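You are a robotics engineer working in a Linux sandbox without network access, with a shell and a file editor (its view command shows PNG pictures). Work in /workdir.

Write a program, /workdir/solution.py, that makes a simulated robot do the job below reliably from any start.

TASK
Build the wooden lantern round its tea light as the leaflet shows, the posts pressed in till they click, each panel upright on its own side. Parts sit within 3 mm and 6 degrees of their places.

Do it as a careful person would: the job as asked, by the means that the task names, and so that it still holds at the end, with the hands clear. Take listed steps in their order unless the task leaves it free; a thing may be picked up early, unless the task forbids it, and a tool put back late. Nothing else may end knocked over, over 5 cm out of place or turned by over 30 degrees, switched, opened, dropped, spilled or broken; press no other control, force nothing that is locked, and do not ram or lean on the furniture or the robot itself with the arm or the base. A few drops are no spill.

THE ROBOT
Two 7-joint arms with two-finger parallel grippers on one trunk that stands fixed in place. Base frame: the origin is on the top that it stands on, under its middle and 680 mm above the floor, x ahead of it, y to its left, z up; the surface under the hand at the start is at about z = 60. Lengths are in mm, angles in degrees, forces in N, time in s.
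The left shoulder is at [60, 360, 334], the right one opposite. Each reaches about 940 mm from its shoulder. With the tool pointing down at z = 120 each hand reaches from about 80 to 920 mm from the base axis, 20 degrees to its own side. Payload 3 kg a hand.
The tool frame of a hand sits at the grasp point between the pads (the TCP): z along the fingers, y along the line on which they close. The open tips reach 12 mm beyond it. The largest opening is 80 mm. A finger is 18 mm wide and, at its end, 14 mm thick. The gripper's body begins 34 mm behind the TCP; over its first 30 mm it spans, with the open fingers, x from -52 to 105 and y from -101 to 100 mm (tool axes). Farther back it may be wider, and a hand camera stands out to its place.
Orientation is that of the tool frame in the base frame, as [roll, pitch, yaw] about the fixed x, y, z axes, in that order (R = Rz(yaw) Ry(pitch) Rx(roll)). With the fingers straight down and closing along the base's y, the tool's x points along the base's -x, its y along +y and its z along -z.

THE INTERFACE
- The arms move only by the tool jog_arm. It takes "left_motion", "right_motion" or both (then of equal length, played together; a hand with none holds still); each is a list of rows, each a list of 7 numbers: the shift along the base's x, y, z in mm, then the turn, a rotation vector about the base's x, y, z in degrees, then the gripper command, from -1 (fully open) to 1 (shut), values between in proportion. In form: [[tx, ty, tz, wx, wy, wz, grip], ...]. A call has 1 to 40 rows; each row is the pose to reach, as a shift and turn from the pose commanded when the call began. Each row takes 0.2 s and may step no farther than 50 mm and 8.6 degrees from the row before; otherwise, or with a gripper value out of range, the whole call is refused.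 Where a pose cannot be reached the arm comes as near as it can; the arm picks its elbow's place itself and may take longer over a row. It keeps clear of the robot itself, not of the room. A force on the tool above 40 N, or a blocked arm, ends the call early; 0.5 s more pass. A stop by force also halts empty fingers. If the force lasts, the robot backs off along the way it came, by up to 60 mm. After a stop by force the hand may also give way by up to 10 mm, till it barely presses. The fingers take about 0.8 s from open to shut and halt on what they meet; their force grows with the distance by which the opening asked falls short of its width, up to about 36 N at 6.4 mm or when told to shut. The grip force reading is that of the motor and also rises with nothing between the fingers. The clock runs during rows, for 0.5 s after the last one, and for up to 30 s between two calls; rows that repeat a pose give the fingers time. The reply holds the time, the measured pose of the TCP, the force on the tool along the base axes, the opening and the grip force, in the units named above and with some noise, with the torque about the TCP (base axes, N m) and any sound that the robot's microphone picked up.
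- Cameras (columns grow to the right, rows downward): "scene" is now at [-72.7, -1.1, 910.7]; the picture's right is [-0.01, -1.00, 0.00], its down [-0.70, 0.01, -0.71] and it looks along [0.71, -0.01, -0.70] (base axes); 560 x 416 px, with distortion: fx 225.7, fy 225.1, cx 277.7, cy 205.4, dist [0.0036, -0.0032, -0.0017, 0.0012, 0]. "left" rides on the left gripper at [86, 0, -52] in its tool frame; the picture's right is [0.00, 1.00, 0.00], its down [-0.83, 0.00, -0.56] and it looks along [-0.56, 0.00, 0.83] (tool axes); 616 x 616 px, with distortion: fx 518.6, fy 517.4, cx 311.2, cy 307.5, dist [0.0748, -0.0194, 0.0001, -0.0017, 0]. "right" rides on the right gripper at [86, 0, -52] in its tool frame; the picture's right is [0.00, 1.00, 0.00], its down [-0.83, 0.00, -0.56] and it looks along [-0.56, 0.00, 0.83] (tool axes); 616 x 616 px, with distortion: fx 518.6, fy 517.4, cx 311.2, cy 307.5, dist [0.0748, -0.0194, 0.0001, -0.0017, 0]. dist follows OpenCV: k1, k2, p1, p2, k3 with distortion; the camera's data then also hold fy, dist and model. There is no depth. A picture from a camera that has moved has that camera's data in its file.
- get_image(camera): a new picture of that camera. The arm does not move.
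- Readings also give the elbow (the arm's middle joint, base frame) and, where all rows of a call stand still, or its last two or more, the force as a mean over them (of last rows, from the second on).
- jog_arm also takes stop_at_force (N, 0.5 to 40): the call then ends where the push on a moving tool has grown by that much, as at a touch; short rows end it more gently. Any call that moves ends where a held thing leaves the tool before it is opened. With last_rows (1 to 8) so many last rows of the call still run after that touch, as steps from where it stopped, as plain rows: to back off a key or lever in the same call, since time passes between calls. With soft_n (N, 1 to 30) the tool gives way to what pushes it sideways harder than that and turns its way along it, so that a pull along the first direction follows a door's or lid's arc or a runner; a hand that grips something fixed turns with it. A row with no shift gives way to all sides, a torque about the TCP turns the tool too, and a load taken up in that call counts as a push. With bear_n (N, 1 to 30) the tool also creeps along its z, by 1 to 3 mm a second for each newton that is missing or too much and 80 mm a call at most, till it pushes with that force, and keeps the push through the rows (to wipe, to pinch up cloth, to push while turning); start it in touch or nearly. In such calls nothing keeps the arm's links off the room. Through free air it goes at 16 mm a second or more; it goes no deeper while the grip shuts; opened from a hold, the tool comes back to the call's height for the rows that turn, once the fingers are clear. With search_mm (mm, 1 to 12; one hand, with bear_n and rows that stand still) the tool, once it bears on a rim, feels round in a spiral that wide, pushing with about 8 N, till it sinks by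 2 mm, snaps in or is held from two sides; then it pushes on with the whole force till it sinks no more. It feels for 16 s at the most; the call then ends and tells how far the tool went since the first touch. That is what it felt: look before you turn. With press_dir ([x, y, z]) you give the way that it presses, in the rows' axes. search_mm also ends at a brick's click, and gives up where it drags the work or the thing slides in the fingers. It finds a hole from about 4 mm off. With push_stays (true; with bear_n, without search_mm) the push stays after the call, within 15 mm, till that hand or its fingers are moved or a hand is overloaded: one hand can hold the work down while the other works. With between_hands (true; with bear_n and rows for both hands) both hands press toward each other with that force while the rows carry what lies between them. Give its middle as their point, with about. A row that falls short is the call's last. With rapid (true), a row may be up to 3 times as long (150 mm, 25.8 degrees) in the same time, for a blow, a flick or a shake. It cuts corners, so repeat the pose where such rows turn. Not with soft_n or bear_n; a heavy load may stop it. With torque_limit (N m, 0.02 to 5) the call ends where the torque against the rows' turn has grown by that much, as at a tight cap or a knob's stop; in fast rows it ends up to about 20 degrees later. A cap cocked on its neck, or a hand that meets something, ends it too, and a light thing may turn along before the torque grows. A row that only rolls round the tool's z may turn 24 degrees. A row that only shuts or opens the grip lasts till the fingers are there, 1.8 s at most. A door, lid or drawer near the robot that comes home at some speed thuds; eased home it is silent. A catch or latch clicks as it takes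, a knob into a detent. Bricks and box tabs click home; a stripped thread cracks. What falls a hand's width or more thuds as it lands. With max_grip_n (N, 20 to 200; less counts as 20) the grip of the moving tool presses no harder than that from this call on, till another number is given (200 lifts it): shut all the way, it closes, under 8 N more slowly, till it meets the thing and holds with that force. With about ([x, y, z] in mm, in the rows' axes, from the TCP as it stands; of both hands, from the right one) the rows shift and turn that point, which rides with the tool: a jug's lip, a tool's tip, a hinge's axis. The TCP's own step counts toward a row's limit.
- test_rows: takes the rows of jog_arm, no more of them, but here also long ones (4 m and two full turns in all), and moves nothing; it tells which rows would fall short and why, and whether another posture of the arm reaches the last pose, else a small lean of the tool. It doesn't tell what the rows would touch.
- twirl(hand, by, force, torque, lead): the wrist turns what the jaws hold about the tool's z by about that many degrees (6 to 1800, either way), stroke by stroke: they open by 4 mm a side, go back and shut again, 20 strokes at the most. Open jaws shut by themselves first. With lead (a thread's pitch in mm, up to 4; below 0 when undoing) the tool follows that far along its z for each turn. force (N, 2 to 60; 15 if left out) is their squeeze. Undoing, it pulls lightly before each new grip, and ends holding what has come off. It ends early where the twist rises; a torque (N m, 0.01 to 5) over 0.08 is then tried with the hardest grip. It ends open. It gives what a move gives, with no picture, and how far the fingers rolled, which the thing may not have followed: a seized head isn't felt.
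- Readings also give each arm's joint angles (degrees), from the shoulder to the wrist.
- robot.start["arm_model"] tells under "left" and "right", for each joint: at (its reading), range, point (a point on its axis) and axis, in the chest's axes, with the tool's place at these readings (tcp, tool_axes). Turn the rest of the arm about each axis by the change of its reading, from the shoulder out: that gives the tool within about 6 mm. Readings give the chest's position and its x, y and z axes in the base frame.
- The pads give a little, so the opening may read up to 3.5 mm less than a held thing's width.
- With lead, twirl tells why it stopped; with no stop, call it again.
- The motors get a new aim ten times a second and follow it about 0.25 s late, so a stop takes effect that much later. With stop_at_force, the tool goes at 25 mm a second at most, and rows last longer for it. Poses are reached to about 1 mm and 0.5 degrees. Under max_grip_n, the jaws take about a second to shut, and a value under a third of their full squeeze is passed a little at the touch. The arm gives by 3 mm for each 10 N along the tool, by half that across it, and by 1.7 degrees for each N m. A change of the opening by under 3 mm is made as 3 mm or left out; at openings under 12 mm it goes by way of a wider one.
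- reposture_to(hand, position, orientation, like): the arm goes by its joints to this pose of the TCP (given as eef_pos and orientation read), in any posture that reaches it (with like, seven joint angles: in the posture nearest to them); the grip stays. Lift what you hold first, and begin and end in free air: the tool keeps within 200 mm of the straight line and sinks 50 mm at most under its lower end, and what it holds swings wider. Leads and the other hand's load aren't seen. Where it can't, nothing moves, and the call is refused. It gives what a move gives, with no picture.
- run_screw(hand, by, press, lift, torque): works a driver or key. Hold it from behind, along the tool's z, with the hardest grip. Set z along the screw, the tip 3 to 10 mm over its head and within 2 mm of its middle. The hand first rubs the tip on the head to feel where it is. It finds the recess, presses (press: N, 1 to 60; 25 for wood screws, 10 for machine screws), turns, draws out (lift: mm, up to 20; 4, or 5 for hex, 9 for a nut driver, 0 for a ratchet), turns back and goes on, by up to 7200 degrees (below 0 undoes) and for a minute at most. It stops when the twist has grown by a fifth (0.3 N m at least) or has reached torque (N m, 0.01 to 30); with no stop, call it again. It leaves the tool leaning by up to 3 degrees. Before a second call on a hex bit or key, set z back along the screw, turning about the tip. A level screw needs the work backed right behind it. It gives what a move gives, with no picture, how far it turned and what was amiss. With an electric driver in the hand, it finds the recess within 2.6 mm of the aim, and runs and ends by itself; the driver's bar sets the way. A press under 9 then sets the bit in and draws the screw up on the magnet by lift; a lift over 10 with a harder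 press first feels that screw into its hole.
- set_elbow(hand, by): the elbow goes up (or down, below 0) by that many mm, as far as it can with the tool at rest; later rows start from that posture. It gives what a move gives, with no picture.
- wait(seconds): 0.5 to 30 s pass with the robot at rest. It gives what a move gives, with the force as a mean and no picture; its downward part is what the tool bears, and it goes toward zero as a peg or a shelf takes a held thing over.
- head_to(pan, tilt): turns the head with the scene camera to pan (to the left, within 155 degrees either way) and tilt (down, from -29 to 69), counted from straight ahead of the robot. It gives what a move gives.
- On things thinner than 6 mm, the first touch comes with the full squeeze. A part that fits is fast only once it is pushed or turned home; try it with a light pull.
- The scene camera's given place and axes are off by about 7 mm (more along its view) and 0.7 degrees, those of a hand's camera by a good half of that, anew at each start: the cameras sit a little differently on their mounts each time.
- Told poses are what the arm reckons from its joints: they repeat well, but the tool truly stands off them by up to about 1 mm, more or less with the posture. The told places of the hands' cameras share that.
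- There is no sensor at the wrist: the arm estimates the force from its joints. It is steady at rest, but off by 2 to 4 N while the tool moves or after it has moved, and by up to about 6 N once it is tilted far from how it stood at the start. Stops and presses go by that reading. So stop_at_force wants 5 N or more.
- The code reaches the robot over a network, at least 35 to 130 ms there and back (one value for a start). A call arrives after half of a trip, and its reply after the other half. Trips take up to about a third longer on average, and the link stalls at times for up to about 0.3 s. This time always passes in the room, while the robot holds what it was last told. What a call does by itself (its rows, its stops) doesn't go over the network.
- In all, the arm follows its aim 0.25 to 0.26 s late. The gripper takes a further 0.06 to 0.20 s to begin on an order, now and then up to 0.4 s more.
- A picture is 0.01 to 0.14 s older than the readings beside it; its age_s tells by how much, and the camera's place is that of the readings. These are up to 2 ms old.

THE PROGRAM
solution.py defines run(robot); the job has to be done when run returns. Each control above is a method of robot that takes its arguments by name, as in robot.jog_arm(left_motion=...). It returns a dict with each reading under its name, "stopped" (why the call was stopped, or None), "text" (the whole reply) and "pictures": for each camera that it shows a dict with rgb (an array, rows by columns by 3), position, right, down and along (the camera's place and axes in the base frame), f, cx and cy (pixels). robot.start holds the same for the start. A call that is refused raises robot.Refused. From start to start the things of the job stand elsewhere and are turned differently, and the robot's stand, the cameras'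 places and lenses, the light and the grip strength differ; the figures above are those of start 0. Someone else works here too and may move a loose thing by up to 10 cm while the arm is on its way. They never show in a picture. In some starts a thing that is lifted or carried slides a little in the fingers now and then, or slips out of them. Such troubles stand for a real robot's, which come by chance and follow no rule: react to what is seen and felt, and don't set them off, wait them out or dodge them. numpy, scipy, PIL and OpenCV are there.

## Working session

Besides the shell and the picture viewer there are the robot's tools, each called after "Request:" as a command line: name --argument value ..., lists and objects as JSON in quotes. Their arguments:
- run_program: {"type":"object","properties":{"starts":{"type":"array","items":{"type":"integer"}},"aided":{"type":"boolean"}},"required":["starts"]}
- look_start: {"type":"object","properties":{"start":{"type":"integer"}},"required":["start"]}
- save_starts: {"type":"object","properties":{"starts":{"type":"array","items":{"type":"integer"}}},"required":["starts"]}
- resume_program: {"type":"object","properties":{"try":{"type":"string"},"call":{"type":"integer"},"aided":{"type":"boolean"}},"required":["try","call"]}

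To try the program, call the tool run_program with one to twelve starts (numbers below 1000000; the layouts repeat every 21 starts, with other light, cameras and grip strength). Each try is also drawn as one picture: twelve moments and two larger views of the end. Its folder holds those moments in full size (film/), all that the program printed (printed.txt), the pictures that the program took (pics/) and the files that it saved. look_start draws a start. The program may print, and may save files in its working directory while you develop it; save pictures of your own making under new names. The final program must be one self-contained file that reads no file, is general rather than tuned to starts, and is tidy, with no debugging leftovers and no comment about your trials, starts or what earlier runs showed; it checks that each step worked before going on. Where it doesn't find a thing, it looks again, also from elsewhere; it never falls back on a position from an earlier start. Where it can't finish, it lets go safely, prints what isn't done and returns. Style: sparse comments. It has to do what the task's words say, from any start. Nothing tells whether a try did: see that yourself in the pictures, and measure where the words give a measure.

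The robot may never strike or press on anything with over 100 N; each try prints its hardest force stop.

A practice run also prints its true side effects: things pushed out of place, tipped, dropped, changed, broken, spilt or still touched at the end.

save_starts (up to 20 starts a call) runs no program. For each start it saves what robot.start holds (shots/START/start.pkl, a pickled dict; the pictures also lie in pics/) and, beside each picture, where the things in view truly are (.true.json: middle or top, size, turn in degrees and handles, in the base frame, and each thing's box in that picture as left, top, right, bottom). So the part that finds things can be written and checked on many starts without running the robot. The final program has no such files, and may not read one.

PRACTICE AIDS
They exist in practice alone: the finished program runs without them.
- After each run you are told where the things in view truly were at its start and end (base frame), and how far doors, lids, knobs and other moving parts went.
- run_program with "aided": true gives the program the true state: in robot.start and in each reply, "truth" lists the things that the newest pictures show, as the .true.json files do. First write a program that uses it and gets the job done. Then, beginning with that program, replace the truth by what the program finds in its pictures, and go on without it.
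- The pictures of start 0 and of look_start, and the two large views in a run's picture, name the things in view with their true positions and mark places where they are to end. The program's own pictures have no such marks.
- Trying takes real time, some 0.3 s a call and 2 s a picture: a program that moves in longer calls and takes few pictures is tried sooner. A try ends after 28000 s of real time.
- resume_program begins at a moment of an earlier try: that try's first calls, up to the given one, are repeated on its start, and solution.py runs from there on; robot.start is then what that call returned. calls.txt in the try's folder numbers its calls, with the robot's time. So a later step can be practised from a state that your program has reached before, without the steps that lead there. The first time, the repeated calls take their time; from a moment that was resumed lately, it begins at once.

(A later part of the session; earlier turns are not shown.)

```bash
cd /workdir && ls -la . src v runs | head -120 && cat src/a_head.py src/b_shapes.py
```

```text
.:
total 84
drwxr-xr-x  8 agent agent 4096 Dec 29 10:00 .
drwxr-xr-x 22 root  root  4096 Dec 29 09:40 ..
-rw-r--r--  1 agent agent  401 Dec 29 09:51 crop.py
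-rw-r--r--  1 agent agent  830 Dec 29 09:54 dev.py
-rw-r--r--  1 agent agent 3454 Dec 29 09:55 exp1.py
-rw-r--r--  1 agent agent  287 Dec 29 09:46 m2.py
-rw-r--r--  1 agent agent  734 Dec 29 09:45 mont.py
drwxr-xr-x  2 agent agent 4096 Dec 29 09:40 pics
drwxr-xr-x 18 agent agent 4096 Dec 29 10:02 runs
drwxr-xr-x 42 agent agent 4096 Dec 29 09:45 shots
-rw-r--r--  1 agent agent 6774 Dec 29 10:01 solution.py
drwxr-xr-x  2 agent agent 4096 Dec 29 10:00 src
drwxr-xr-x  3 agent agent 4096 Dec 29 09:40 start0
-rw-r--r--  1 agent agent 2721 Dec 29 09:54 t1.py
-rw-r--r--  1 agent agent 3628 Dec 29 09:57 t2.py
-rw-r--r--  1 agent agent  830 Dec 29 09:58 t3.py
-rw-r--r--  1 agent agent 3285 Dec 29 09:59 t4.py
-rw-r--r--  1 agent agent  921 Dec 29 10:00 t5.py
-rw-r--r--  1 agent agent  579 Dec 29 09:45 tab.py
drwxr-xr-x  2 agent agent 4096 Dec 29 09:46 v

runs:
total 72
drwxr-xr-x 18 agent agent 4096 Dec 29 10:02 .
drwxr-xr-x  8 agent agent 4096 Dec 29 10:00 ..
drwxr-xr-x  3 agent agent 4096 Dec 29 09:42 002_start1
drwxr-xr-x  4 agent agent 4096 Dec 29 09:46 004_start1
drwxr-xr-x  4 agent agent 4096 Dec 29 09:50 005_start7
drwxr-xr-x  4 agent agent 4096 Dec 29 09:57 006_start7
drwxr-xr-x  4 agent agent 4096 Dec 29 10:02 007_start0
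drwxr-xr-x  4 agent agent 4096 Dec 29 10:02 007_start1
drwxr-xr-x  4 agent agent 4096 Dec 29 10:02 007_start15
drwxr-xr-x  4 agent agent 4096 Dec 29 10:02 007_start17
drwxr-xr-x  4 agent agent 4096 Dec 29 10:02 007_start2
drwxr-xr-x  4 agent agent 4096 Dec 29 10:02 007_start20
drwxr-xr-x  4 agent agent 4096 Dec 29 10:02 007_start3
drwxr-xr-x  4 agent agent 4096 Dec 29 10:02 007_start4
drwxr-xr-x  4 agent agent 4096 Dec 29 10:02 007_start5
drwxr-xr-x  4 agent agent 4096 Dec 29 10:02 007_start6
drwxr-xr-x  4 agent agent 4096 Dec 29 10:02 007_start8
drwxr-xr-x  4 agent agent 4096 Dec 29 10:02 007_start9

src:
total 28
drwxr-xr-x 2 agent agent 4096 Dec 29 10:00 .
drwxr-xr-x 8 agent agent 4096 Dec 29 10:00 ..
-rw-r--r-- 1 agent agent 1551 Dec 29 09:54 a_head.py
-rw-r--r-- 1 agent agent 3418 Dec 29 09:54 b_shapes.py
-rw-r--r-- 1 agent agent 5311 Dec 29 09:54 c_vision.py
-rw-r--r-- 1 agent agent 3884 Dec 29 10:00 d_arm.py

v:
total 8888
drwxr-xr-x 2 agent agent    4096 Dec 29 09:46 .
drwxr-xr-x 8 agent agent    4096 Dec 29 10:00 ..
-rw-r--r-- 1 agent agent 2515359 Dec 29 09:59 a.png
-rw-r--r-- 1 agent agent 2003087 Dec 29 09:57 b.png
-rw-r--r-- 1 agent agent 4565293 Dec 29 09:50 c.png
"""Builds the wooden lantern: tea light, four posts, four panels, roof."""
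import itertools

import cv2
import numpy as np
from scipy.ndimage import gaussian_filter1d, maximum_filter
from scipy.spatial.transform import Rotation

X, Y, Z = np.eye(3)
HANDS = ("left", "right")
CAMERA_AT = np.array([86.0, 0.0, -52.0])
CAMERA_ALONG = np.array([-0.5628, 0.0, 0.8266])


class Trouble(Exception):
    """A step went wrong in a way that another attempt may mend."""


# ---------------------------------------------------------------- poses

def turn(vector):
    return Rotation.from_rotvec(np.asarray(vector, float), degrees=True).as_matrix()


def turn_of(matrix):
    return Rotation.from_matrix(matrix).as_rotvec(degrees=True)


def pose(at=(0, 0, 0), yaw=0.0, axes=None):
    T = np.eye(4)
    T[:3, :3] = turn(Z * yaw) if axes is None else axes
    T[:3, 3] = at
    return T


def shifted(T, by):
    return pose(T[:3, 3] + by, axes=T[:3, :3])


def nudged(T, twist):
    return pose(T[:3, 3] + twist[:3], axes=turn(twist[3:]) @ T[:3, :3])


def offset(A, B):
    """The shift and turn that lead from pose A to pose B."""
    return np.r_[B[:3, 3] - A[:3, 3], turn_of(B[:3, :3] @ A[:3, :3].T)]


def apply(T, points):
    return np.asarray(points) @ T[:3, :3].T + T[:3, 3]


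def yaw_of(T):
    return np.degrees(np.arctan2(T[1, 0], T[0, 0]))


def lean_of(T):
    return np.degrees(np.arccos(np.clip(T[2, 2], -1, 1)))


def wrap(angle, period=360.0):
    return (angle + period / 2) % period - period / 2


inv = np.linalg.inv
norm = np.linalg.norm


# ---------------------------------------------------------------- shapes of the parts

def rectangle(a, b=None, at=(0, 0)):
    b = a if b is None else b
    return np.array([[a, b], [-a, b], [-a, -b], [a, -b]], float) + at


def circle(radius, at=(0, 0), n=32):
    a = np.arange(n) * 2 * np.pi / n
    return radius * np.c_[np.cos(a), np.sin(a)] + at


def rounded(half, radius):
    arc = circle(radius, n=12)
    return np.vstack([np.roll(arc, -3 * k, 0)[:4] + c for k, c in enumerate(rectangle(half - radius))])


def outward(outline):
    step = np.roll(outline, -1, 0) - outline
    return np.c_[step[:, 1], -step[:, 0], np.zeros(len(step))] / norm(step, axis=1)[:, None]


class Shape:
    """Edge samples to fit, colour samples to search by, and boxes that hide and block."""

    def __init__(self, period, spacing=4.0):
        self.period, self.spacing = period, spacing
        self.edges = np.zeros((0, 13))
        self.boxes = np.zeros((0, 6))
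        self.patches = []
        self.hides_itself = False

    def edge(self, a, b, face, other, rim_only=False):
        a, b = np.asarray(a, float), np.asarray(b, float)
        length = norm(b - a)
        n = max(1, round(length / self.spacing))
        rows = [np.r_[a + (b - a) * (k + 1) / (n + 1), (b - a) / length, face, other, rim_only] for k in range(n)]
        self.edges = np.vstack([self.edges, rows])

    def ring(self, outline, z, face=Z, slope=0.0):
        for a, b, side in zip(outline, np.roll(outline, -1, 0), outward(outline)):
            self.edge([*a, z], [*b, z], side + Z * slope if face is not None else Z,
                      -side if face is None and slope else side if face is None else face)

    def hole(self, outline, z):
        for a, b in zip(outline, np.roll(outline, -1, 0)):
            self.edge([*a, z], [*b, z], Z, Z)

    def walls(self, outline, low, high, rim_only=False):
        sides = outward(outline)
        for p, side, before in zip(outline, sides, np.roll(sides, 1, 0)):
            if np.cross(before, side)[2] > 0:
                self.edge([*p, low], [*p, high], side, before, rim_only)

    def prism(self, outline, low, high, round_=False):
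        self.ring(outline, high)
        self.ring(outline, low, -Z)
        self.walls(outline, low, high, round_)

    def box(self, a, b, low, high, at=(0, 0)):
        self.boxes = np.vstack([self.boxes, [*at, (low + high) / 2, a, b, (high - low) / 2]])

    def patch(self, colour, outline, z, weight):
        self.patches.append((colour, np.c_[outline, np.full(len(outline), z)], weight))


PITCH = 42.0
CORNERS = rectangle(PITCH)
BASE_TOP, RECESS_FLOOR, TENON, POST_BODY_TOP, POST_LENGTH = 12.0, 8.0, 8.0, 98.0, 106.0
PANEL_HEIGHT, ROOF_PLATE = 89.0, 6.0


def base_shape(hole=5.8, rec=20.6, ch=1.0):
    s = Shape(90)
    s.hole(rounded(58 - ch, 4), BASE_TOP)
    s.ring(rounded(58, 5), BASE_TOP - ch)
    for c in CORNERS:
        s.hole(rectangle(hole, at=c), BASE_TOP)
    s.hole(circle(rec), BASE_TOP)
    s.box(58, 58, 0, BASE_TOP)
    return s


def post_shape(g=2.4, ch=0.7):
    s = Shape(90, 5.0)
    for c in rectangle(1):
        leg = rectangle((9 - g) / 2, at=c * (9 + g) / 2)
        s.prism(leg, TENON, POST_BODY_TOP - ch)
        s.box((9 - g) / 2, (9 - g) / 2, TENON, POST_BODY_TOP - ch, c * (9 + g) / 2)
    s.box(5, 5, 0, POST_BODY_TOP)
    s.box(3, 3, POST_BODY_TOP, POST_LENGTH)
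    s.hides_itself = True
    return s
```

```bash
cd /workdir && cat src/c_vision.py src/d_arm.py && tail -60 solution.py
```

```text
# ---------------------------------------------------------------- pictures

class Thing:
    def __init__(self, kind, T, shape=None):
        self.kind, self.T, self.shape = kind, T, shape or SHAPES[kind]

    @property
    def at(self):
        return self.T[:3, 3]


class View:
    """One picture; `mount` is the shared estimate of how its camera sits off its told place."""

    def __init__(self, picture, mount):
        self.image = picture["rgb"].astype(np.float32)
        self.told = pose(picture["position"], axes=np.c_[picture["right"], picture["down"], picture["along"]])
        self.focal = np.array([picture["f"], picture.get("fy", picture["f"])])
        self.middle = np.array([picture["cx"], picture["cy"]])
        self.lens = np.asarray(picture.get("dist", np.zeros(5)), float)
        self.mount = mount
        self.slack = np.zeros(6)
        self.fingers = []

    @property
    def T(self):
        return self.told @ nudged(np.eye(4), self.mount + self.slack)

    def project(self, points):
        T = self.T
        c = (points - T[:3, 3]) @ T[:3, :3]
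        depth = c[..., 2]
        x, y = (np.clip(c[..., k] / np.maximum(depth, 1.0), -1.6, 1.6) for k in (0, 1))
        k1, k2, p1, p2, k3 = self.lens
        r2 = x * x + y * y
        radial = 1 + r2 * (k1 + r2 * (k2 + r2 * k3))
        u = x * radial + 2 * p1 * x * y + p2 * (r2 + 2 * x * x)
        v = y * radial + 2 * p2 * x * y + p1 * (r2 + 2 * y * y)
        pixels = np.stack([u, v], -1) * self.focal + self.middle
        height, width = self.image.shape[:2]
        inside = (depth > 20) & (pixels > 4).all(-1) & (pixels[..., 0] < width - 5) & (pixels[..., 1] < height - 5)
        return pixels, inside

    def hidden(self, points, things, grow):
        eye = self.T[:3, 3]
        blocked = np.zeros(len(points), bool)
        for thing in things:
            back = inv(thing.T)
            start = apply(back, points)[:, None]
            ray = apply(back, eye) - start + 1e-9
            centre, half = thing.shape.boxes[:, :3], thing.shape.boxes[:, 3:] + grow
            a, b = (centre - half - start) / ray, (centre + half - start) / ray
            near, far = np.minimum(a, b).max(2), np.maximum(a, b).min(2)
            blocked |= ((near < far) & (far > 0) & (near < 1)).any(1)
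        return blocked

    def visible_edges(self, thing, others):
        edges = thing.shape.edges
        ray = apply(inv(thing.T), self.T[:3, 3]) - edges[:, :3]
        one, two = (edges[:, 6:9] * ray).sum(1) > 0, (edges[:, 9:12] * ray).sum(1) > 0
        edges = edges[np.where(edges[:, 12] > 0, one != two, one | two)]
        points = apply(thing.T, edges[:, :3])
        keep = self.project(points)[1]
        keep &= ~self.hidden(points, [o for o in list(others) + self.fingers if o is not thing], 0.7)
        if thing.shape.hides_itself:
            keep &= ~self.hidden(points, [thing], -0.2)
        return edges[keep]

    def normals(self, points, tangents):
        pixels = self.project(points)[0]
        along = self.project(points + 0.1 * tangents)[0] - pixels
        along /= norm(along, axis=1)[:, None] + 1e-9
        return pixels, along, np.c_[-along[:, 1], along[:, 0]]

    def profiles(self, pixels, along, across, steps):
        """Edge strength at the given steps along each sample's normal."""
        grid = (pixels[:, None, None] + across[:, None, None] * steps[None, :, None, None]
                + along[:, None, None] * np.arange(-2, 3)[None, None, :, None]).astype(np.float32)
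        grid = grid.reshape(len(pixels), -1, 2)
        strip = cv2.remap(self.image, grid, None, cv2.INTER_LINEAR, borderMode=cv2.BORDER_REPLICATE)
        strip = strip.reshape(len(pixels), len(steps), 5, 3).mean(2)
        slope = gaussian_filter1d(strip, 1.3, axis=1, order=1, mode="nearest") * 2
        level = gaussian_filter1d(strip.mean(2), 4, axis=1, mode="nearest")
        return norm(slope, axis=2), level + 25


def measure(view, thing, others, reach):
    """For each visible edge sample: the offset of the best edge nearby, and how that offset follows the point."""
    edges = view.visible_edges(thing, others)
    if not len(edges):
        return None
    points = apply(thing.T, edges[:, :3])
    pixels, along, across = view.normals(points, edges[:, 3:6] @ thing.T[:3, :3].T)
    steps = np.arange(-2 * reach - 3, 2 * reach + 3.01, 0.5)
    slope, level = view.profiles(pixels, along, across, steps)
    left, mid, right = slope[:, :-2], slope[:, 1:-1], slope[:, 2:]
    contrast = mid / level[:, 1:-1]
    peak = (mid > left) & (mid >= right) & (contrast > 0.025)
    where = steps[1:-1] + 0.25 * (left - right) / np.minimum(left - 2 * mid + right, -1e-6)
    merit = peak * np.minimum(contrast, 0.4) * np.exp(-0.5 * np.minimum((where / reach) ** 2, 50))
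    best = np.arange(len(edges)), merit.argmax(1)
    found = peak[best] & (np.abs(where[best]) < 2 * reach + 1)
    rate = np.stack([((view.project(points + 0.1 * axis)[0] - pixels) * across).sum(1) * 10 for axis in np.eye(3)], 1)
    return points, np.where(found, where[best], 99.0), rate, found * np.minimum(contrast[best] / 0.1, 1.0), edges


def twist_rows(rate, arms):
    return np.c_[rate, np.radians(np.cross(arms, rate))]


def robust(misses, scale):
    return np.clip(1 - (misses / (2.5 * scale)) ** 2, 0, 1) ** 2


# ---------------------------------------------------------------- the arm's geometry

class Chain:
    """Forward and inverse kinematics of one arm, for many postures at once."""

    def __init__(self, start, hand):
        model = start["arm_model"][hand]
        chest = pose(start["chest position"], axes=np.array(start["chest axes"]).T)
        self.zero = np.array(model["at"])
        self.low, self.high = np.array(model["range"]).T
        self.points = apply(chest, model["point"])
        axes = np.array(model["axis"]) @ chest[:3, :3].T
        self.axes = axes / norm(axes, axis=1)[:, None]
        self.cross = np.array([np.cross(np.eye(3), axis) for axis in self.axes])
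        self.tool = tool_reading(start, hand)
        self.shoulder = self.points[1]
        self.link_of, self.balls, self.radii = self.cover_links()

    def cover_links(self):
        shoulder, upper, elbow, wrist, flange = self.points[[1, 2, 3, 4, 6]]
        fore = wrist + self.axes[4] * ((elbow - wrist) @ self.axes[4]) * 0.75
        head = flange + self.axes[6] * ((wrist - flange) @ self.axes[6])
        balls = [(0, shoulder - Z * d, r) for d, r in ((0, 95), (90, 70), (170, 70), (250, 90))]
        balls += [(2, shoulder + (upper - shoulder) * f, 63) for f in (0.3, 0.45, 0.6, 0.8)]
        balls += [(3, elbow + self.axes[3] * d, 58) for d in (-52, 0, 52)]
        balls += [(3, (elbow + fore) / 2, 60)]
        balls += [(4, fore + (wrist - fore) * f, 58) for f in (0, 0.15, 0.3, 0.45)]
        balls += [(4, fore + (wrist - fore) * f + self.axes[5] * d, r) for d in (-75, 75)
                  for f, r in ((0.6, 36), (0.8, 42), (1, 50))]
        balls += [(5, wrist, 54), (5, (wrist + head) / 2, 52), (5, head, 52), (6, (head + flange) / 2, 50),
                  (6, flange * 0.85 + head * 0.15, 46)]
        return (np.array(column) for column in zip(*balls))

    def links(self, q):
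        angle = np.radians(q - self.zero)[..., None, None]
        joint = np.zeros((len(q), 7, 4, 4))
        joint[..., :3, :3] = np.eye(3) + np.sin(angle) * self.cross + (1 - np.cos(angle)) * (self.cross @ self.cross)
        joint[..., :3, 3] = self.points - (joint[..., :3, :3] @ self.points[..., None])[..., 0]
        joint[..., 3, 3] = 1
        for k in range(1, 7):
            joint[:, k] = joint[:, k - 1] @ joint[:, k]
        return joint

    def forward(self, q):
        return self.links(q)[:, 6] @ self.tool

    def spheres(self, q):
        links = self.links(q)[:, self.link_of]
        return (links[..., :3, :3] @ self.balls[..., None])[..., 0] + links[..., :3, 3]

    def solve(self, goals, q, rounds=25):
        """Least joint motion from q to each goal; gives the postures and how far they fall short."""
        q = np.array(q, float)
        for _ in range(rounds + 1):
            links = self.links(q)
            tool = links[:, 6] @ self.tool
            twist = Rotation.from_matrix(goals[:, :3, :3] @ tool[:, :3, :3].transpose(0, 2, 1)).as_rotvec()
            miss = np.c_[goals[:, :3, 3] - tool[:, :3, 3], 200 * twist]
            short = norm(miss, axis=1)
            if _ == rounds or short.max() < 0.3:
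                break
            axes = (links[..., :3, :3] @ self.axes[..., None])[..., 0]
            points = (links[..., :3, :3] @ self.points[..., None])[..., 0] + links[..., :3, 3]
            J = np.concatenate([np.cross(axes, tool[:, None, :3, 3] - points), 200 * axes], 2)
            step = np.degrees(J @ np.linalg.solve(J.transpose(0, 2, 1) @ J + 60 * np.eye(6), miss[..., None]))[..., 0]
            step *= np.minimum(1, 20 / (np.abs(step).max(1, keepdims=True) + 1e-9))
            q = np.clip(q + step, self.low, self.high)
        return q, short


def tool_reading(reply, hand):
    axes = Rotation.from_euler("xyz", reply[hand + "_orientation"], degrees=True).as_matrix()
    return pose(reply[hand + "_eef_pos"], axes=axes)
        joint[..., :3, :3] = np.eye(3) + np.sin(angle) * self.cross + (1 - np.cos(angle)) * (self.cross @ self.cross)
        joint[..., :3, 3] = self.points - (joint[..., :3, :3] @ self.points[..., None])[..., 0]
        joint[..., 3, 3] = 1
        for k in range(1, 7):
            joint[:, k] = joint[:, k - 1] @ joint[:, k]
        return joint

    def forward(self, q):
        return self.links(q)[:, 6] @ self.tool

    def spheres(self, q):
        links = self.links(q)[:, self.link_of]
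        return (links[..., :3, :3] @ self.balls[..., None])[..., 0] + links[..., :3, 3]

    def solve(self, goals, q, rounds=25):
        """Least joint motion from q to each goal; gives the postures and how far they fall short."""
        q = np.array(q, float)
        for _ in range(rounds + 1):
            links = self.links(q)
            tool = links[:, 6] @ self.tool
            twist = Rotation.from_matrix(goals[:, :3, :3] @ tool[:, :3, :3].transpose(0, 2, 1)).as_rotvec()
            miss = np.c_[goals[:, :3, 3] - tool[:, :3, 3], 200 * twist]
            short = norm(miss, axis=1)
            if _ == rounds or short.max() < 0.3:
                break
            axes = (links[..., :3, :3] @ self.axes[..., None])[..., 0]
            points = (links[..., :3, :3] @ self.points[..., None])[..., 0] + links[..., :3, 3]
            J = np.concatenate([np.cross(axes, tool[:, None, :3, 3] - points), 200 * axes], 2)
            step = np.degrees(J @ np.linalg.solve(J.transpose(0, 2, 1) @ J + 60 * np.eye(6), miss[..., None]))[..., 0]
            step *= np.minimum(1, 20 / (np.abs(step).max(1, keepdims=True) + 1e-9))
            q = np.clip(q + step, self.low, self.high)
        return q, short


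def tool_reading(reply, hand):
    axes = Rotation.from_euler("xyz", reply[hand + "_orientation"], degrees=True).as_matrix()
    return pose(reply[hand + "_eef_pos"], axes=axes)
import pickle
DOWN=np.diag([-1.,1,-1])
def run(robot):
    st=robot.start; C={h:Chain(st,h) for h in HANDS}; LOG=[]; last=[st]
    def go(h,T):
        c=C[h]; s=1 if h=='left' else -1
        d=T[:3,3]-c.shoulder; az=np.degrees(np.arctan2(d[1],d[0]))
        q,sh=c.solve(T[None],np.array([[-s*az,-10,0,120,0,70,-s*az]]),40)
        r=robot.reposture_to(hand=h,position=list(T[:3,3]),orientation=list(Rotation.from_matrix(T[:3,:3]).as_euler('xyz',degrees=True)),like=list(q[0]))
        print(h,r['t'],np.round(q[0],1),r[h+'_joint angles'],np.round(offset(T,tool_reading(r,h)),1),r['stopped']); last[0]=r
    rows={}
    for h in HANDS:
        dz=480-st[h+'_eef_pos'][2]; rows[h+'_motion']=[[0,0,dz*k/6,0,0,0,-.5] for k in range(1,7)]
    robot.jog_arm(**rows)
    park={h:pose([412,s*607,480],axes=DOWN) for h,s in zip(HANDS,(1,-1))}
    go('right',park['right'])
    for h,s in zip(HANDS,(1,-1)):
        for x,z,p in [(560,530,10),(470,580,34),(250,560,30)]:
            R=DOWN@turn(Y*p); T=pose(np.array([x,s*170,z])-R@CAMERA_AT,axes=R); go(h,T)
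            r=robot.get_image(camera=h); LOG.append((h,r['pictures'][h],tool_reading(last[0],h),last[0][h+'_width'],r.get('truth')))
        go(h,park[h])
    r=robot.get_image(camera='scene')
    pickle.dump((LOG,r,{k:v for k,v in st.items() if k!='pictures'}),open('survey.pkl','wb'))
```

```bash
cd /workdir && cat t1.py t2.py t4.py dev.py mont.py m2.py tab.py; cat shots/1/pics/000_scene.true.json | head -c 3000; ls shots/1 shots/1/pics runs/007_start1
```

```text
import types,dev,pickle,numpy as np
from mont import mont
S=types.ModuleType('S'); exec(''.join(open(f'src/{f}.py').read() for f in ['a_head','b_shapes','c_vision']),S.__dict__)
LOG=pickle.load(open('runs/005_start7/log.pkl','rb'))
mount=np.zeros(6)
V=[(tag,S.View(r['pictures'][n],mount),r) for tag,n,r in LOG if n=='right']
def fit(things,views,mount,reaches,slack=(.3,.05)):
    for reach in reaches:
        n=6*len(things)+6+6*len(views); H=np.zeros((n,n)); b=np.zeros(n); m0=6*len(things)
        for vi,v in enumerate(views):
            for ti,t in enumerate(things):
                m=S.measure(v,t,things,reach)
                if m is None: continue
                P,e,g,w,_=m; w=w*S.robust(e,reach*.6)
                J=np.zeros((len(P),n)); J[:,6*ti:6*ti+6]=S.twist_rows(g,P-t.at)
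                Rc=v.told[:3,:3]; c=-S.twist_rows(g@Rc,(P-v.T[:3,3])@Rc)
                J[:,m0:m0+6]=c; J[:,m0+6+6*vi:m0+12+6*vi]=c
                H+=J.T@(J*w[:,None]); b+=J.T@(w*e)
            i=m0+6+6*vi+np.arange(6); pr=1/np.repeat(slack,3)**2; H[i,i]+=pr; b[i]-=pr*v.slack
        i=m0+np.arange(6); pr=1/np.repeat([4,.5],3)**2; H[i,i]+=pr; b[i]-=pr*mount
        for ti,t in enumerate(things):
            i=6*ti+np.arange(6); pr=1/np.array([20,20,20,.3,.3,10])**2; H[i,i]+=pr
            b[i[3:5]]-=pr[3:5]*np.degrees([-t.T[1,2],t.T[0,2]])
        d=np.linalg.solve(H,b)
        for ti,t in enumerate(things): t.T=S.nudged(t.T,d[6*ti:6*ti+6])
        mount+=d[m0:m0+6]
        for vi,v in enumerate(views): v.slack+=d[m0+6+6*vi:m0+12+6*vi]
if __name__=='__main__':
    base=S.Thing('base',S.pose([242,-59,0],45),S.base_shape())
    bv=[v for t,v,r in V if t=='base']
    fit([base],bv,mount,[12,12,10,8,8,6,6,4,4,3,3,2,2,1.5,1,1,1])
    print(base.at,S.yaw_of(base.T),S.lean_of(base.T),mount)
    for v in bv: print(v.slack)
    for v in bv:
        P,e,g,w,E=S.measure(v,base,[],1.5)
        out=np.c_[E[:,4],-E[:,3],0*E[:,3]]@base.T[:3,:3].T; mm=e/(g*out).sum(1); ok=w>.3
        r=np.abs(E[:,:2]).max(1); s=''
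        for nm,sel in [('top',(r>56.5)&(E[:,2]>11.5)),('low',(r>56.5)&(E[:,2]<11.5)),('holeout',(r>47.7)&(r<48)),('holein',(np.abs(np.abs(E[:,:2])-36.2).min(1)<.05)&(r<47.5)),('rec',r<25)]:
            s+=f' {nm} {np.percentile(mm[sel&ok],[20,50,80])} {(sel&ok).sum()}/{sel.sum()}'
        print(s)
    posts=[S.Thing('post',S.pose([x,y,5],-91),S.post_shape()) for x,y in [(230,202),(290,201),(229,142),(289,141)]]
    pv=[v for t,v,r in V if t=='post']
    fit([base]+posts,bv+pv,mount,[4,4,3,3,2,2,1.5,1,1,1])
    for p in [base]+posts: print(p.at,S.yaw_of(p.T),S.lean_of(p.T))
    print(mount)
    for v in pv: print(v.slack)
    mont([dev.draw(S,bv[1],[base]),dev.draw(S,pv[2],posts)],2,'v/a.png',.7)
from t1 import *
LOG=pickle.load(open('runs/006_start7/log.pkl','rb'))
M={'left':np.zeros(6),'right':np.zeros(6)}
V=[(tag,S.View(r['pictures'][n],M[n]),r,n) for tag,n,r in LOG]
def vs(tag,n): return [v for t,v,r,h in V if t==tag and h==n]
B={}
for n in M:
    B[n]=base=S.Thing('base',S.pose([242,-59,0],45),S.base_shape(5.8,20.5,.8))
    fit([base],vs('base',n),M[n],[12,12,10,8,8,6,6,4,4,3,3,2,2,1.5,1,1,1])
    print(n,base.at,S.yaw_of(base.T),S.lean_of(base.T),M[n])
def gfit(T,build,par,views,reaches,free=(0,1,5),others=()):
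    par=dict(par); keys=list(par)
    for reach in reaches:
        sh=build(**par); sh.edges=np.c_[sh.edges,np.arange(len(sh.edges))]; t=S.Thing('x',T,sh)
        D=[]
        for k in keys:
            e2=build(**{**par,k:par[k]+1e-3}).edges; D.append((e2[:,:3]-sh.edges[:,:3])*1e3 if len(e2)==len(sh.edges) else 0*sh.edges[:,:3])
        n=len(free)+len(keys); H=np.eye(n)*.05; b=np.zeros(n); ee=[]
        for v in views:
            m=S.measure(v,t,others,reach)
            if m is None: continue
            P,e,g,w,E=m; w=w*S.robust(e,reach*.6); i=E[:,13].astype(int); ee.append(e)
            J=np.c_[S.twist_rows(g,P-t.at)[:,list(free)],np.array([((d[i]@T[:3,:3].T)*g).sum(1) for d in D]).T.reshape(len(P),-1)]
            H+=J.T@(J*w[:,None]); b+=J.T@(w*e)
        d=np.linalg.solve(H,b); tw=np.zeros(6); tw[list(free)]=d[:len(free)]; T=S.nudged(T,tw)
        for k,x in zip(keys,d[len(free):]): par[k]+=x
    sd=np.sqrt(np.diag(np.linalg.inv(H)))[len(free):]
    print(T[:3,3],round(S.yaw_of(T),2),{k:(round(float(par[k]),2),round(float(s),2)) for k,s in zip(keys,sd)},'inl',(np.abs(np.concatenate(ee))<.8).mean().round(2))
    return S.Thing('x',T,build(**par))
R=[8,8,6,6,4,4,3,3,2,2,1.5,1.5,1,1,1]
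def roof(top=6,ch=.8,hole=5,kr=11,klo=16,khi=30.5,ktop=7.5,cr=5):
    s=S.Shape(90); s.ring(S.rounded(58,cr),top-ch)
    for c in S.CORNERS: s.hole(S.circle(hole,c,12),top)
    s.prism(S.circle(kr,n=24),klo,khi,True); s.hole(S.circle(ktop,n=16),34); s.box(58,58,0,6); return s
def light(r=19,top=17,rt=18.2):
    s=S.Shape(360); s.prism(S.circle(r,n=32),0,top,True); s.box(1,1,0,1); return s
def holder(a=100,b=30,top=22,slot=2.6):
    s=S.Shape(180,8)
    for sg in(1,-1): s.prism(S.rectangle(a,(b-slot)/2,(0,sg*(b+slot)/2)),0,top); s.box(a,(b-slot)/2,0,top,(0,sg*(b+slot)/2))
    s.hides_itself=True; return s
def panel(a=36.5,b=2,h=89):
    s=S.Shape(180); s.prism(S.rectangle(a,b),0,h); s.box(a,b,0,h); return s
def leaf(h=265,y0=-96,y1=60,w=210):
    s=S.Shape(360,10); c=np.array([[-w,y0,0],[w,y0,0],[w,y1,h],[-w,y1,h]]); n=np.array([0,-h,y1-y0])
    for a,b in zip(c,np.roll(c,-1,0)): s.edge(a,b,n,n)
    s.box(1,1,0,1); return s
if __name__=='__main__':
    zl=B['left'].at[2]; zr=B['right'].at[2]
    ro=gfit(S.pose([250,-256,zl],-43),roof,dict(top=6,hole=5,kr=11,klo=16,khi=30.5,ktop=7.5),vs('roof','left'),R)
    li=gfit(S.pose([461,-48,zr]),light,dict(r=19,top=17),[V[i][1] for i in(9,10,7,14,15)],R,(0,1))
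    ho=gfit(S.pose([416,120,zr],-67),holder,dict(a=100,b=30,top=22,slot=2.6),vs('panel','right'),R)
    pa=gfit(S.pose([436,72,zr+4],-67),panel,dict(a=36.5,b=2,h=89),vs('panel','right'),R,others=[ho])
    le=gfit(S.pose([614,-60,zr],-90),leaf,dict(h=265,y0=-96,y1=75,w=210),vs('leaflet','right'),[25,20,15,12,10]+R,(1,5))
    mont([dev.draw(S,V[25][1],[ro]),dev.draw(S,V[10][1],[li]),dev.draw(S,V[11][1],[ho,pa]),dev.draw(S,V[14][1],[le]),dev.draw(S,V[15][1],[le])],3,'v/a.png',.5)
    mont([V[i][1].image[::-1,::-1][:170].clip(0,170).astype(np.uint8)*3//2 if 0 else (255*(V[i][1].image[::-1,::-1][:170]/255)**.6).astype(np.uint8) for i in(8,5,7)],1,'v/b.png',2.5)
from t2 import *
import re,t1
from scipy.spatial.transform import Rotation as Rot
CAM=S.pose([86,0,-52],axes=np.c_[[0,1,0],[-.8266,0,-.5628],[-.5628,0,.8266]])
def load(run,M,usetool=True):
    L=pickle.load(open(f'runs/{run}/log.pkl','rb')); mv=[]; out=[]
    for l in open(f'runs/{run}/printed.txt'):
        m=re.match(r'mv (\w+) ([\d.]+) \[.*?\] (\[.*?\]) (\[.*?\]) (\[.*?\]).* w ([\d.]+)',l)
        if m: mv.append((m[1],eval(m[3]),eval(m[4]),eval(m[5]),float(m[6])))
    for tag,n,r in L:
        v=S.View(r['pictures'][n],M[n]); g=v.told[:3,3]
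        best=min((m for m in mv if m[0]==n),key=lambda m:np.linalg.norm(np.array(m[1])+Rot.from_euler('xyz',m[2],degrees=True).apply([86,0,-52])-g))
        v.tool=S.pose(best[1],axes=Rot.from_euler('xyz',best[2],degrees=True).as_matrix())
        if usetool: v.told=v.tool@CAM
        out.append((tag,v,n))
    return out
def fshape(sg,zt=9,z0=-9,yp=9,yo=13.5,x=9):
    s=S.Shape(360,2.5)
    s.edge([x,sg*2,zt],[x,sg*8,zt],S.X,S.X); s.edge([x,sg*yp,z0+1],[x,sg*yp,zt-1],S.X,S.X); s.edge([x,sg*yo,z0+1],[x,sg*yo,zt-1],S.X,S.X)
    s.edge([x,sg*3,z0],[x,sg*8,z0],S.X,S.X); s.box(0,0,0,0); return s
for usetool in (False,True):
    M={'left':np.zeros(6),'right':np.zeros(6)}
    A=load('005_start7',M,usetool)[:13]; Bv=load('006_start7',M,usetool)
    base=S.Thing('base',S.pose([242,-59,0],45),S.base_shape(5.8,20.5,.8))
    posts=[S.Thing('post',S.pose([x,y,5],-91),S.post_shape()) for x,y in [(230,202),(290,201),(229,142),(289,141)]]
    bv=[v for t,v,n in A+Bv if t=='base' and n=='right']
    fit([base],bv,M['right'],[12,12,10,8,8,6,6,4,4,3,3,2,2,1.5,1,1,1])
    allv=bv+[v for t,v,n in A+Bv[:17] if t in('post','fingers','panel','leaflet')]
    ho=S.Thing('x',S.pose([416,121,0],-67),holder(slot=3.3))
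    fit([base,ho]+posts,allv,M['right'],[4,4,3,3,2,2,1.5,1,1,1,1,1])
    print('usetool',usetool,base.at,S.yaw_of(base.T),S.lean_of(base.T),M['right'],ho.at,[p.at for p in posts],np.std([v.slack for v in allv],0))
for i,w in zip((4,5,6,7,8),(60,40,20,0,80)):
    v=Bv[i][1]; v.slack[:]=0; s=''
    for sg in(1,-1):
        def build(**k): return fshape(sg,**k)
        import io,contextlib
        gfit(v.tool@S.pose([0,sg*w/2,0]),build,dict(zt=9.,z0=-9.,yp=9.,yo=13.5),[v],[8,8,6,4,3,2,2,1.5],())
V=Bv
zr=base.at[2]
li=gfit(S.pose([461,-47,zr]),light,dict(r=19,top=17),[V[i][1] for i in(9,10,7,14,15)],R,(0,1))
pa=gfit(S.pose([436,73,zr+4],-67),panel,dict(a=36.5,b=2,h=89),[V[i][1] for i in(11,12,13)],R,others=[ho])
le=gfit(S.pose([614,-60,zr],-90),lambda **k:leaf(w=210,**k),dict(h=265,y0=-96,y1=57),[V[i][1] for i in(14,15,16)],R,(0,1,5))
bv=[v for t,v,n in Bv if t=='base' and n=='left']
base.T=S.pose(base.at,S.yaw_of(base.T))
M['left'][:]=[1,3,-2.5,.3,0,-.3]
fit([base],bv,M['left'],[12,12,10,8,8,6,6,4,4,3,3,2,2,1.5,1,1,1]); print(base.at,S.lean_of(base.T),M['left'],[v.slack for v in bv])
ro=S.Thing('x',S.pose([250,-256,0],-43),roof()); rv=[v for t,v,n in Bv if t=='roof']
fit([base,ro],bv+rv,M['left'],[12,12,10,8,8,6,6,4,4,3,3,2,2,1.5,1,1,1]); print(base.at,S.lean_of(base.T),M['left'],ro.at)
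ro=gfit(S.pose([*ro.at[:2],base.at[2]],S.yaw_of(ro.T)),roof,dict(top=6,hole=4.5,kr=11,klo=18,khi=30.5,ktop=7.5),rv,R[4:])
mont([dev.draw(S,v,[ro]) for v in rv[:3]]+[dev.draw(S,v,[base]) for v in bv[:3]],3,'v/a.png',.5)
import pickle,json,glob,os,sys
import numpy as np,cv2
np.set_printoptions(precision=2,suppress=True,linewidth=170)
def load_pic(path):
    d=json.load(open(path[:-4]+'.json')); d={k:(np.array(v) if isinstance(v,list) else v) for k,v in d.items()}
    d['rgb']=cv2.imread(path)[...,::-1].copy(); return d
def draw(S,view,things,others=None,sc=2,reach=1.0):
    im=cv2.resize(view.image.astype(np.uint8),None,fx=sc,fy=sc,interpolation=cv2.INTER_CUBIC)
    for t in things:
        m=S.measure(view,t,others if others is not None else things,reach)
        if m is None: continue
        px=view.project(m[0])[0]
        for p,e in zip(px,m[1]):
            cv2.circle(im,(int(round(((p[0]+.5)*sc-.5)*16)),int(round(((p[1]+.5)*sc-.5)*16))),16,(0,255,0) if abs(e)<.8 else (255,0,255),-1,cv2.LINE_AA,4)
    return im[::-1,::-1].copy()
import pickle,sys,cv2,numpy as np
def mont(ims,cols,out,scale=1):
    ims=[cv2.resize(i,None,fx=scale,fy=scale,interpolation=cv2.INTER_CUBIC if scale>1 else cv2.INTER_AREA) for i in ims]
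    h=max(i.shape[0] for i in ims);w=max(i.shape[1] for i in ims)
    rows=(len(ims)+cols-1)//cols
    M=np.zeros((rows*h,cols*w,3),np.uint8)
    for k,i in enumerate(ims):
        M[k//cols*h:k//cols*h+i.shape[0],k%cols*w:k%cols*w+i.shape[1]]=i
    cv2.imwrite(out,M[...,::-1])
if __name__=='__main__':
    cam=sys.argv[1]; ims=[]
    for s in sys.argv[3:]:
        d=pickle.load(open(f'shots/{s}/start.pkl','rb'))
        i=d['pictures'][cam]['rgb'].copy(); cv2.putText(i,s,(5,25),0,0.9,(255,255,0),2); ims.append(i)
    mont(ims,3,sys.argv[2])
import sys,cv2,numpy as np
from mont import mont
out=sys.argv[1]; cols=int(sys.argv[2]); sc=float(sys.argv[3]); ims=[]
for f in sys.argv[4:]:
    i=cv2.imread(f)[::-1,::-1,::-1].copy(); cv2.putText(i,f.split('/')[-1][:-4],(5,20),0,0.6,(255,255,0),2); ims.append(i)
mont(ims,cols,out,sc)
import json,pickle,sys
for s in map(int,sys.argv[1:]):
    d=pickle.load(open(f'shots/{s}/start.pkl','rb'))
    T=json.load(open(f'shots/{s}/pics/000_scene.true.json'))['things']
    print('==',s,'L',d['left_eef_pos'],'R',d['right_eef_pos'],'head',d['head pan, tilt'],'cam',d['pictures']['scene']['position'],'f',d['pictures']['scene']['f'], d['pictures']['left']['f'])
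    print('   '+'; '.join(f"{t['name'].replace('lantern ','').replace('corner ','').replace('battery ','')} {int(t['centre'][0])},{int(t['centre'][1])},{int(t['foot_top_z'][0])} y{int(t['yaw'])}" for t in T))
{"time_s": 0.0, "things": [{"name": "lantern base", "centre": [176.0, -39.0, 6.0], "size": [116.0, 116.0, 12.0], "yaw": 126.0, "tilt": 0, "foot_top_z": [0.0, 12.0], "box": [269, 206, 315, 251]}, {"name": "battery tea light", "centre": [409.0, -81.0, 18.0], "size": [38.0, 38.0, 36.0], "yaw": -34.0, "tilt": 0, "foot_top_z": [0.0, 36.0], "box": [300, 164, 310, 175]}, {"name": "fir panel", "centre": [457.0, -185.0, 49.0], "size": [73.0, 4.0, 89.0], "yaw": -95.0, "tilt": 0, "foot_top_z": [4.0, 93.0], "box": [323, 146, 348, 160]}, {"name": "house panel", "centre": [447.0, -289.0, 49.0], "size": [73.0, 4.0, 89.0], "yaw": -95.0, "tilt": 0, "foot_top_z": [4.0, 93.0], "box": [351, 149, 377, 163]}, {"name": "star panel", "centre": [380.0, 178.0, 49.0], "size": [73.0, 4.0, 89.0], "yaw": -74.0, "tilt": 0, "foot_top_z": [4.0, 93.0], "box": [222, 159, 245, 175]}, {"name": "heart panel", "centre": [409.0, 78.0, 49.0], "size": [73.0, 4.0, 89.0], "yaw": -74.0, "tilt": 0, "foot_top_z": [4.0, 93.0], "box": [251, 153, 273, 169]}, {"name": "lantern roof", "centre": [228.0, -218.0, 17.0], "size": [116.0, 116.0, 34.0], "yaw": -103.0, "tilt": 0, "foot_top_z": [0.0, 34.0], "box": [324, 198, 362, 236]}, {"name": "corner post", "centre": [177.0, 159.0, 58.0], "size": [18.0, 18.0, 106.0], "yaw": -68.0, "tilt": 0, "foot_top_z": [5.0, 111.0], "box": [227, 212, 238, 228]}, {"name": "corner post", "centre": [233.0, 182.0, 58.0], "size": [18.0, 18.0, 106.0], "yaw": -68.0, "tilt": 0, "foot_top_z": [5.0, 111.0], "box": [222, 195, 233, 212]}, {"name": "corner post", "centre": [200.0, 104.0, 58.0], "size":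 [18.0, 18.0, 106.0], "yaw": -68.0, "tilt": 0, "foot_top_z": [5.0, 111.0], "box": [245, 206, 254, 222]}, {"name": "corner post", "centre": [255.0, 126.0, 58.0], "size": [18.0, 18.0, 106.0], "yaw": -68.0, "tilt": 0, "foot_top_z": [5.0, 111.0], "box": [240, 191, 250, 207]}, {"name": "leaflet", "centre": [614.0, -60.0, 133.0], "size": [420.0, 193.0, 265.0], "yaw": -90.0, "tilt": 0, "foot_top_z": [0.0, 265.0], "box": [243, 58, 372, 148]}, {"name": "panel holder", "centre": [452.0, -237.0, 11.0], "size": [200.0, 60.0, 22.0], "yaw": -95.0, "tilt": 0, "foot_top_z": [0.0, 22.0], "box": [319, 151, 373, 173]}, {"name": "panel holder", "centre": [394.0, 128.0, 11.0], "size": [200.0, 60.0, 22.0], "yaw": -74.0, "tilt": 0, "foot_top_z": [0.0, 22.0], "box": [221, 157, 277, 184]}, {"name": "letter t type", "centre": [355.0, 360.0, 12.0], "size": [16.0, 22.0, 23.0], "yaw": -97.0, "tilt": 0, "foot_top_z": [0.0, 23.0], "box": [183, 173, 191, 181]}, {"name": "brass heart", "centre": [367.0, 420.0, 12.0], "size": [15.0, 22.0, 23.0], "yaw": -86.0, "tilt": 0, "foot_top_z": [0.0, 23.0], "box": [168, 170, 175, 177]}]}runs/007_start1:
calls.txt
film
film.png
pics
printed.txt
solution.py
survey.pkl

shots/1:
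pics
start.pkl

shots/1/pics:
000_left.json
000_left.png
000_left.true.json
000_right.json
000_right.png
000_right.true.json
000_scene.json
000_scene.png
000_scene.true.json
```

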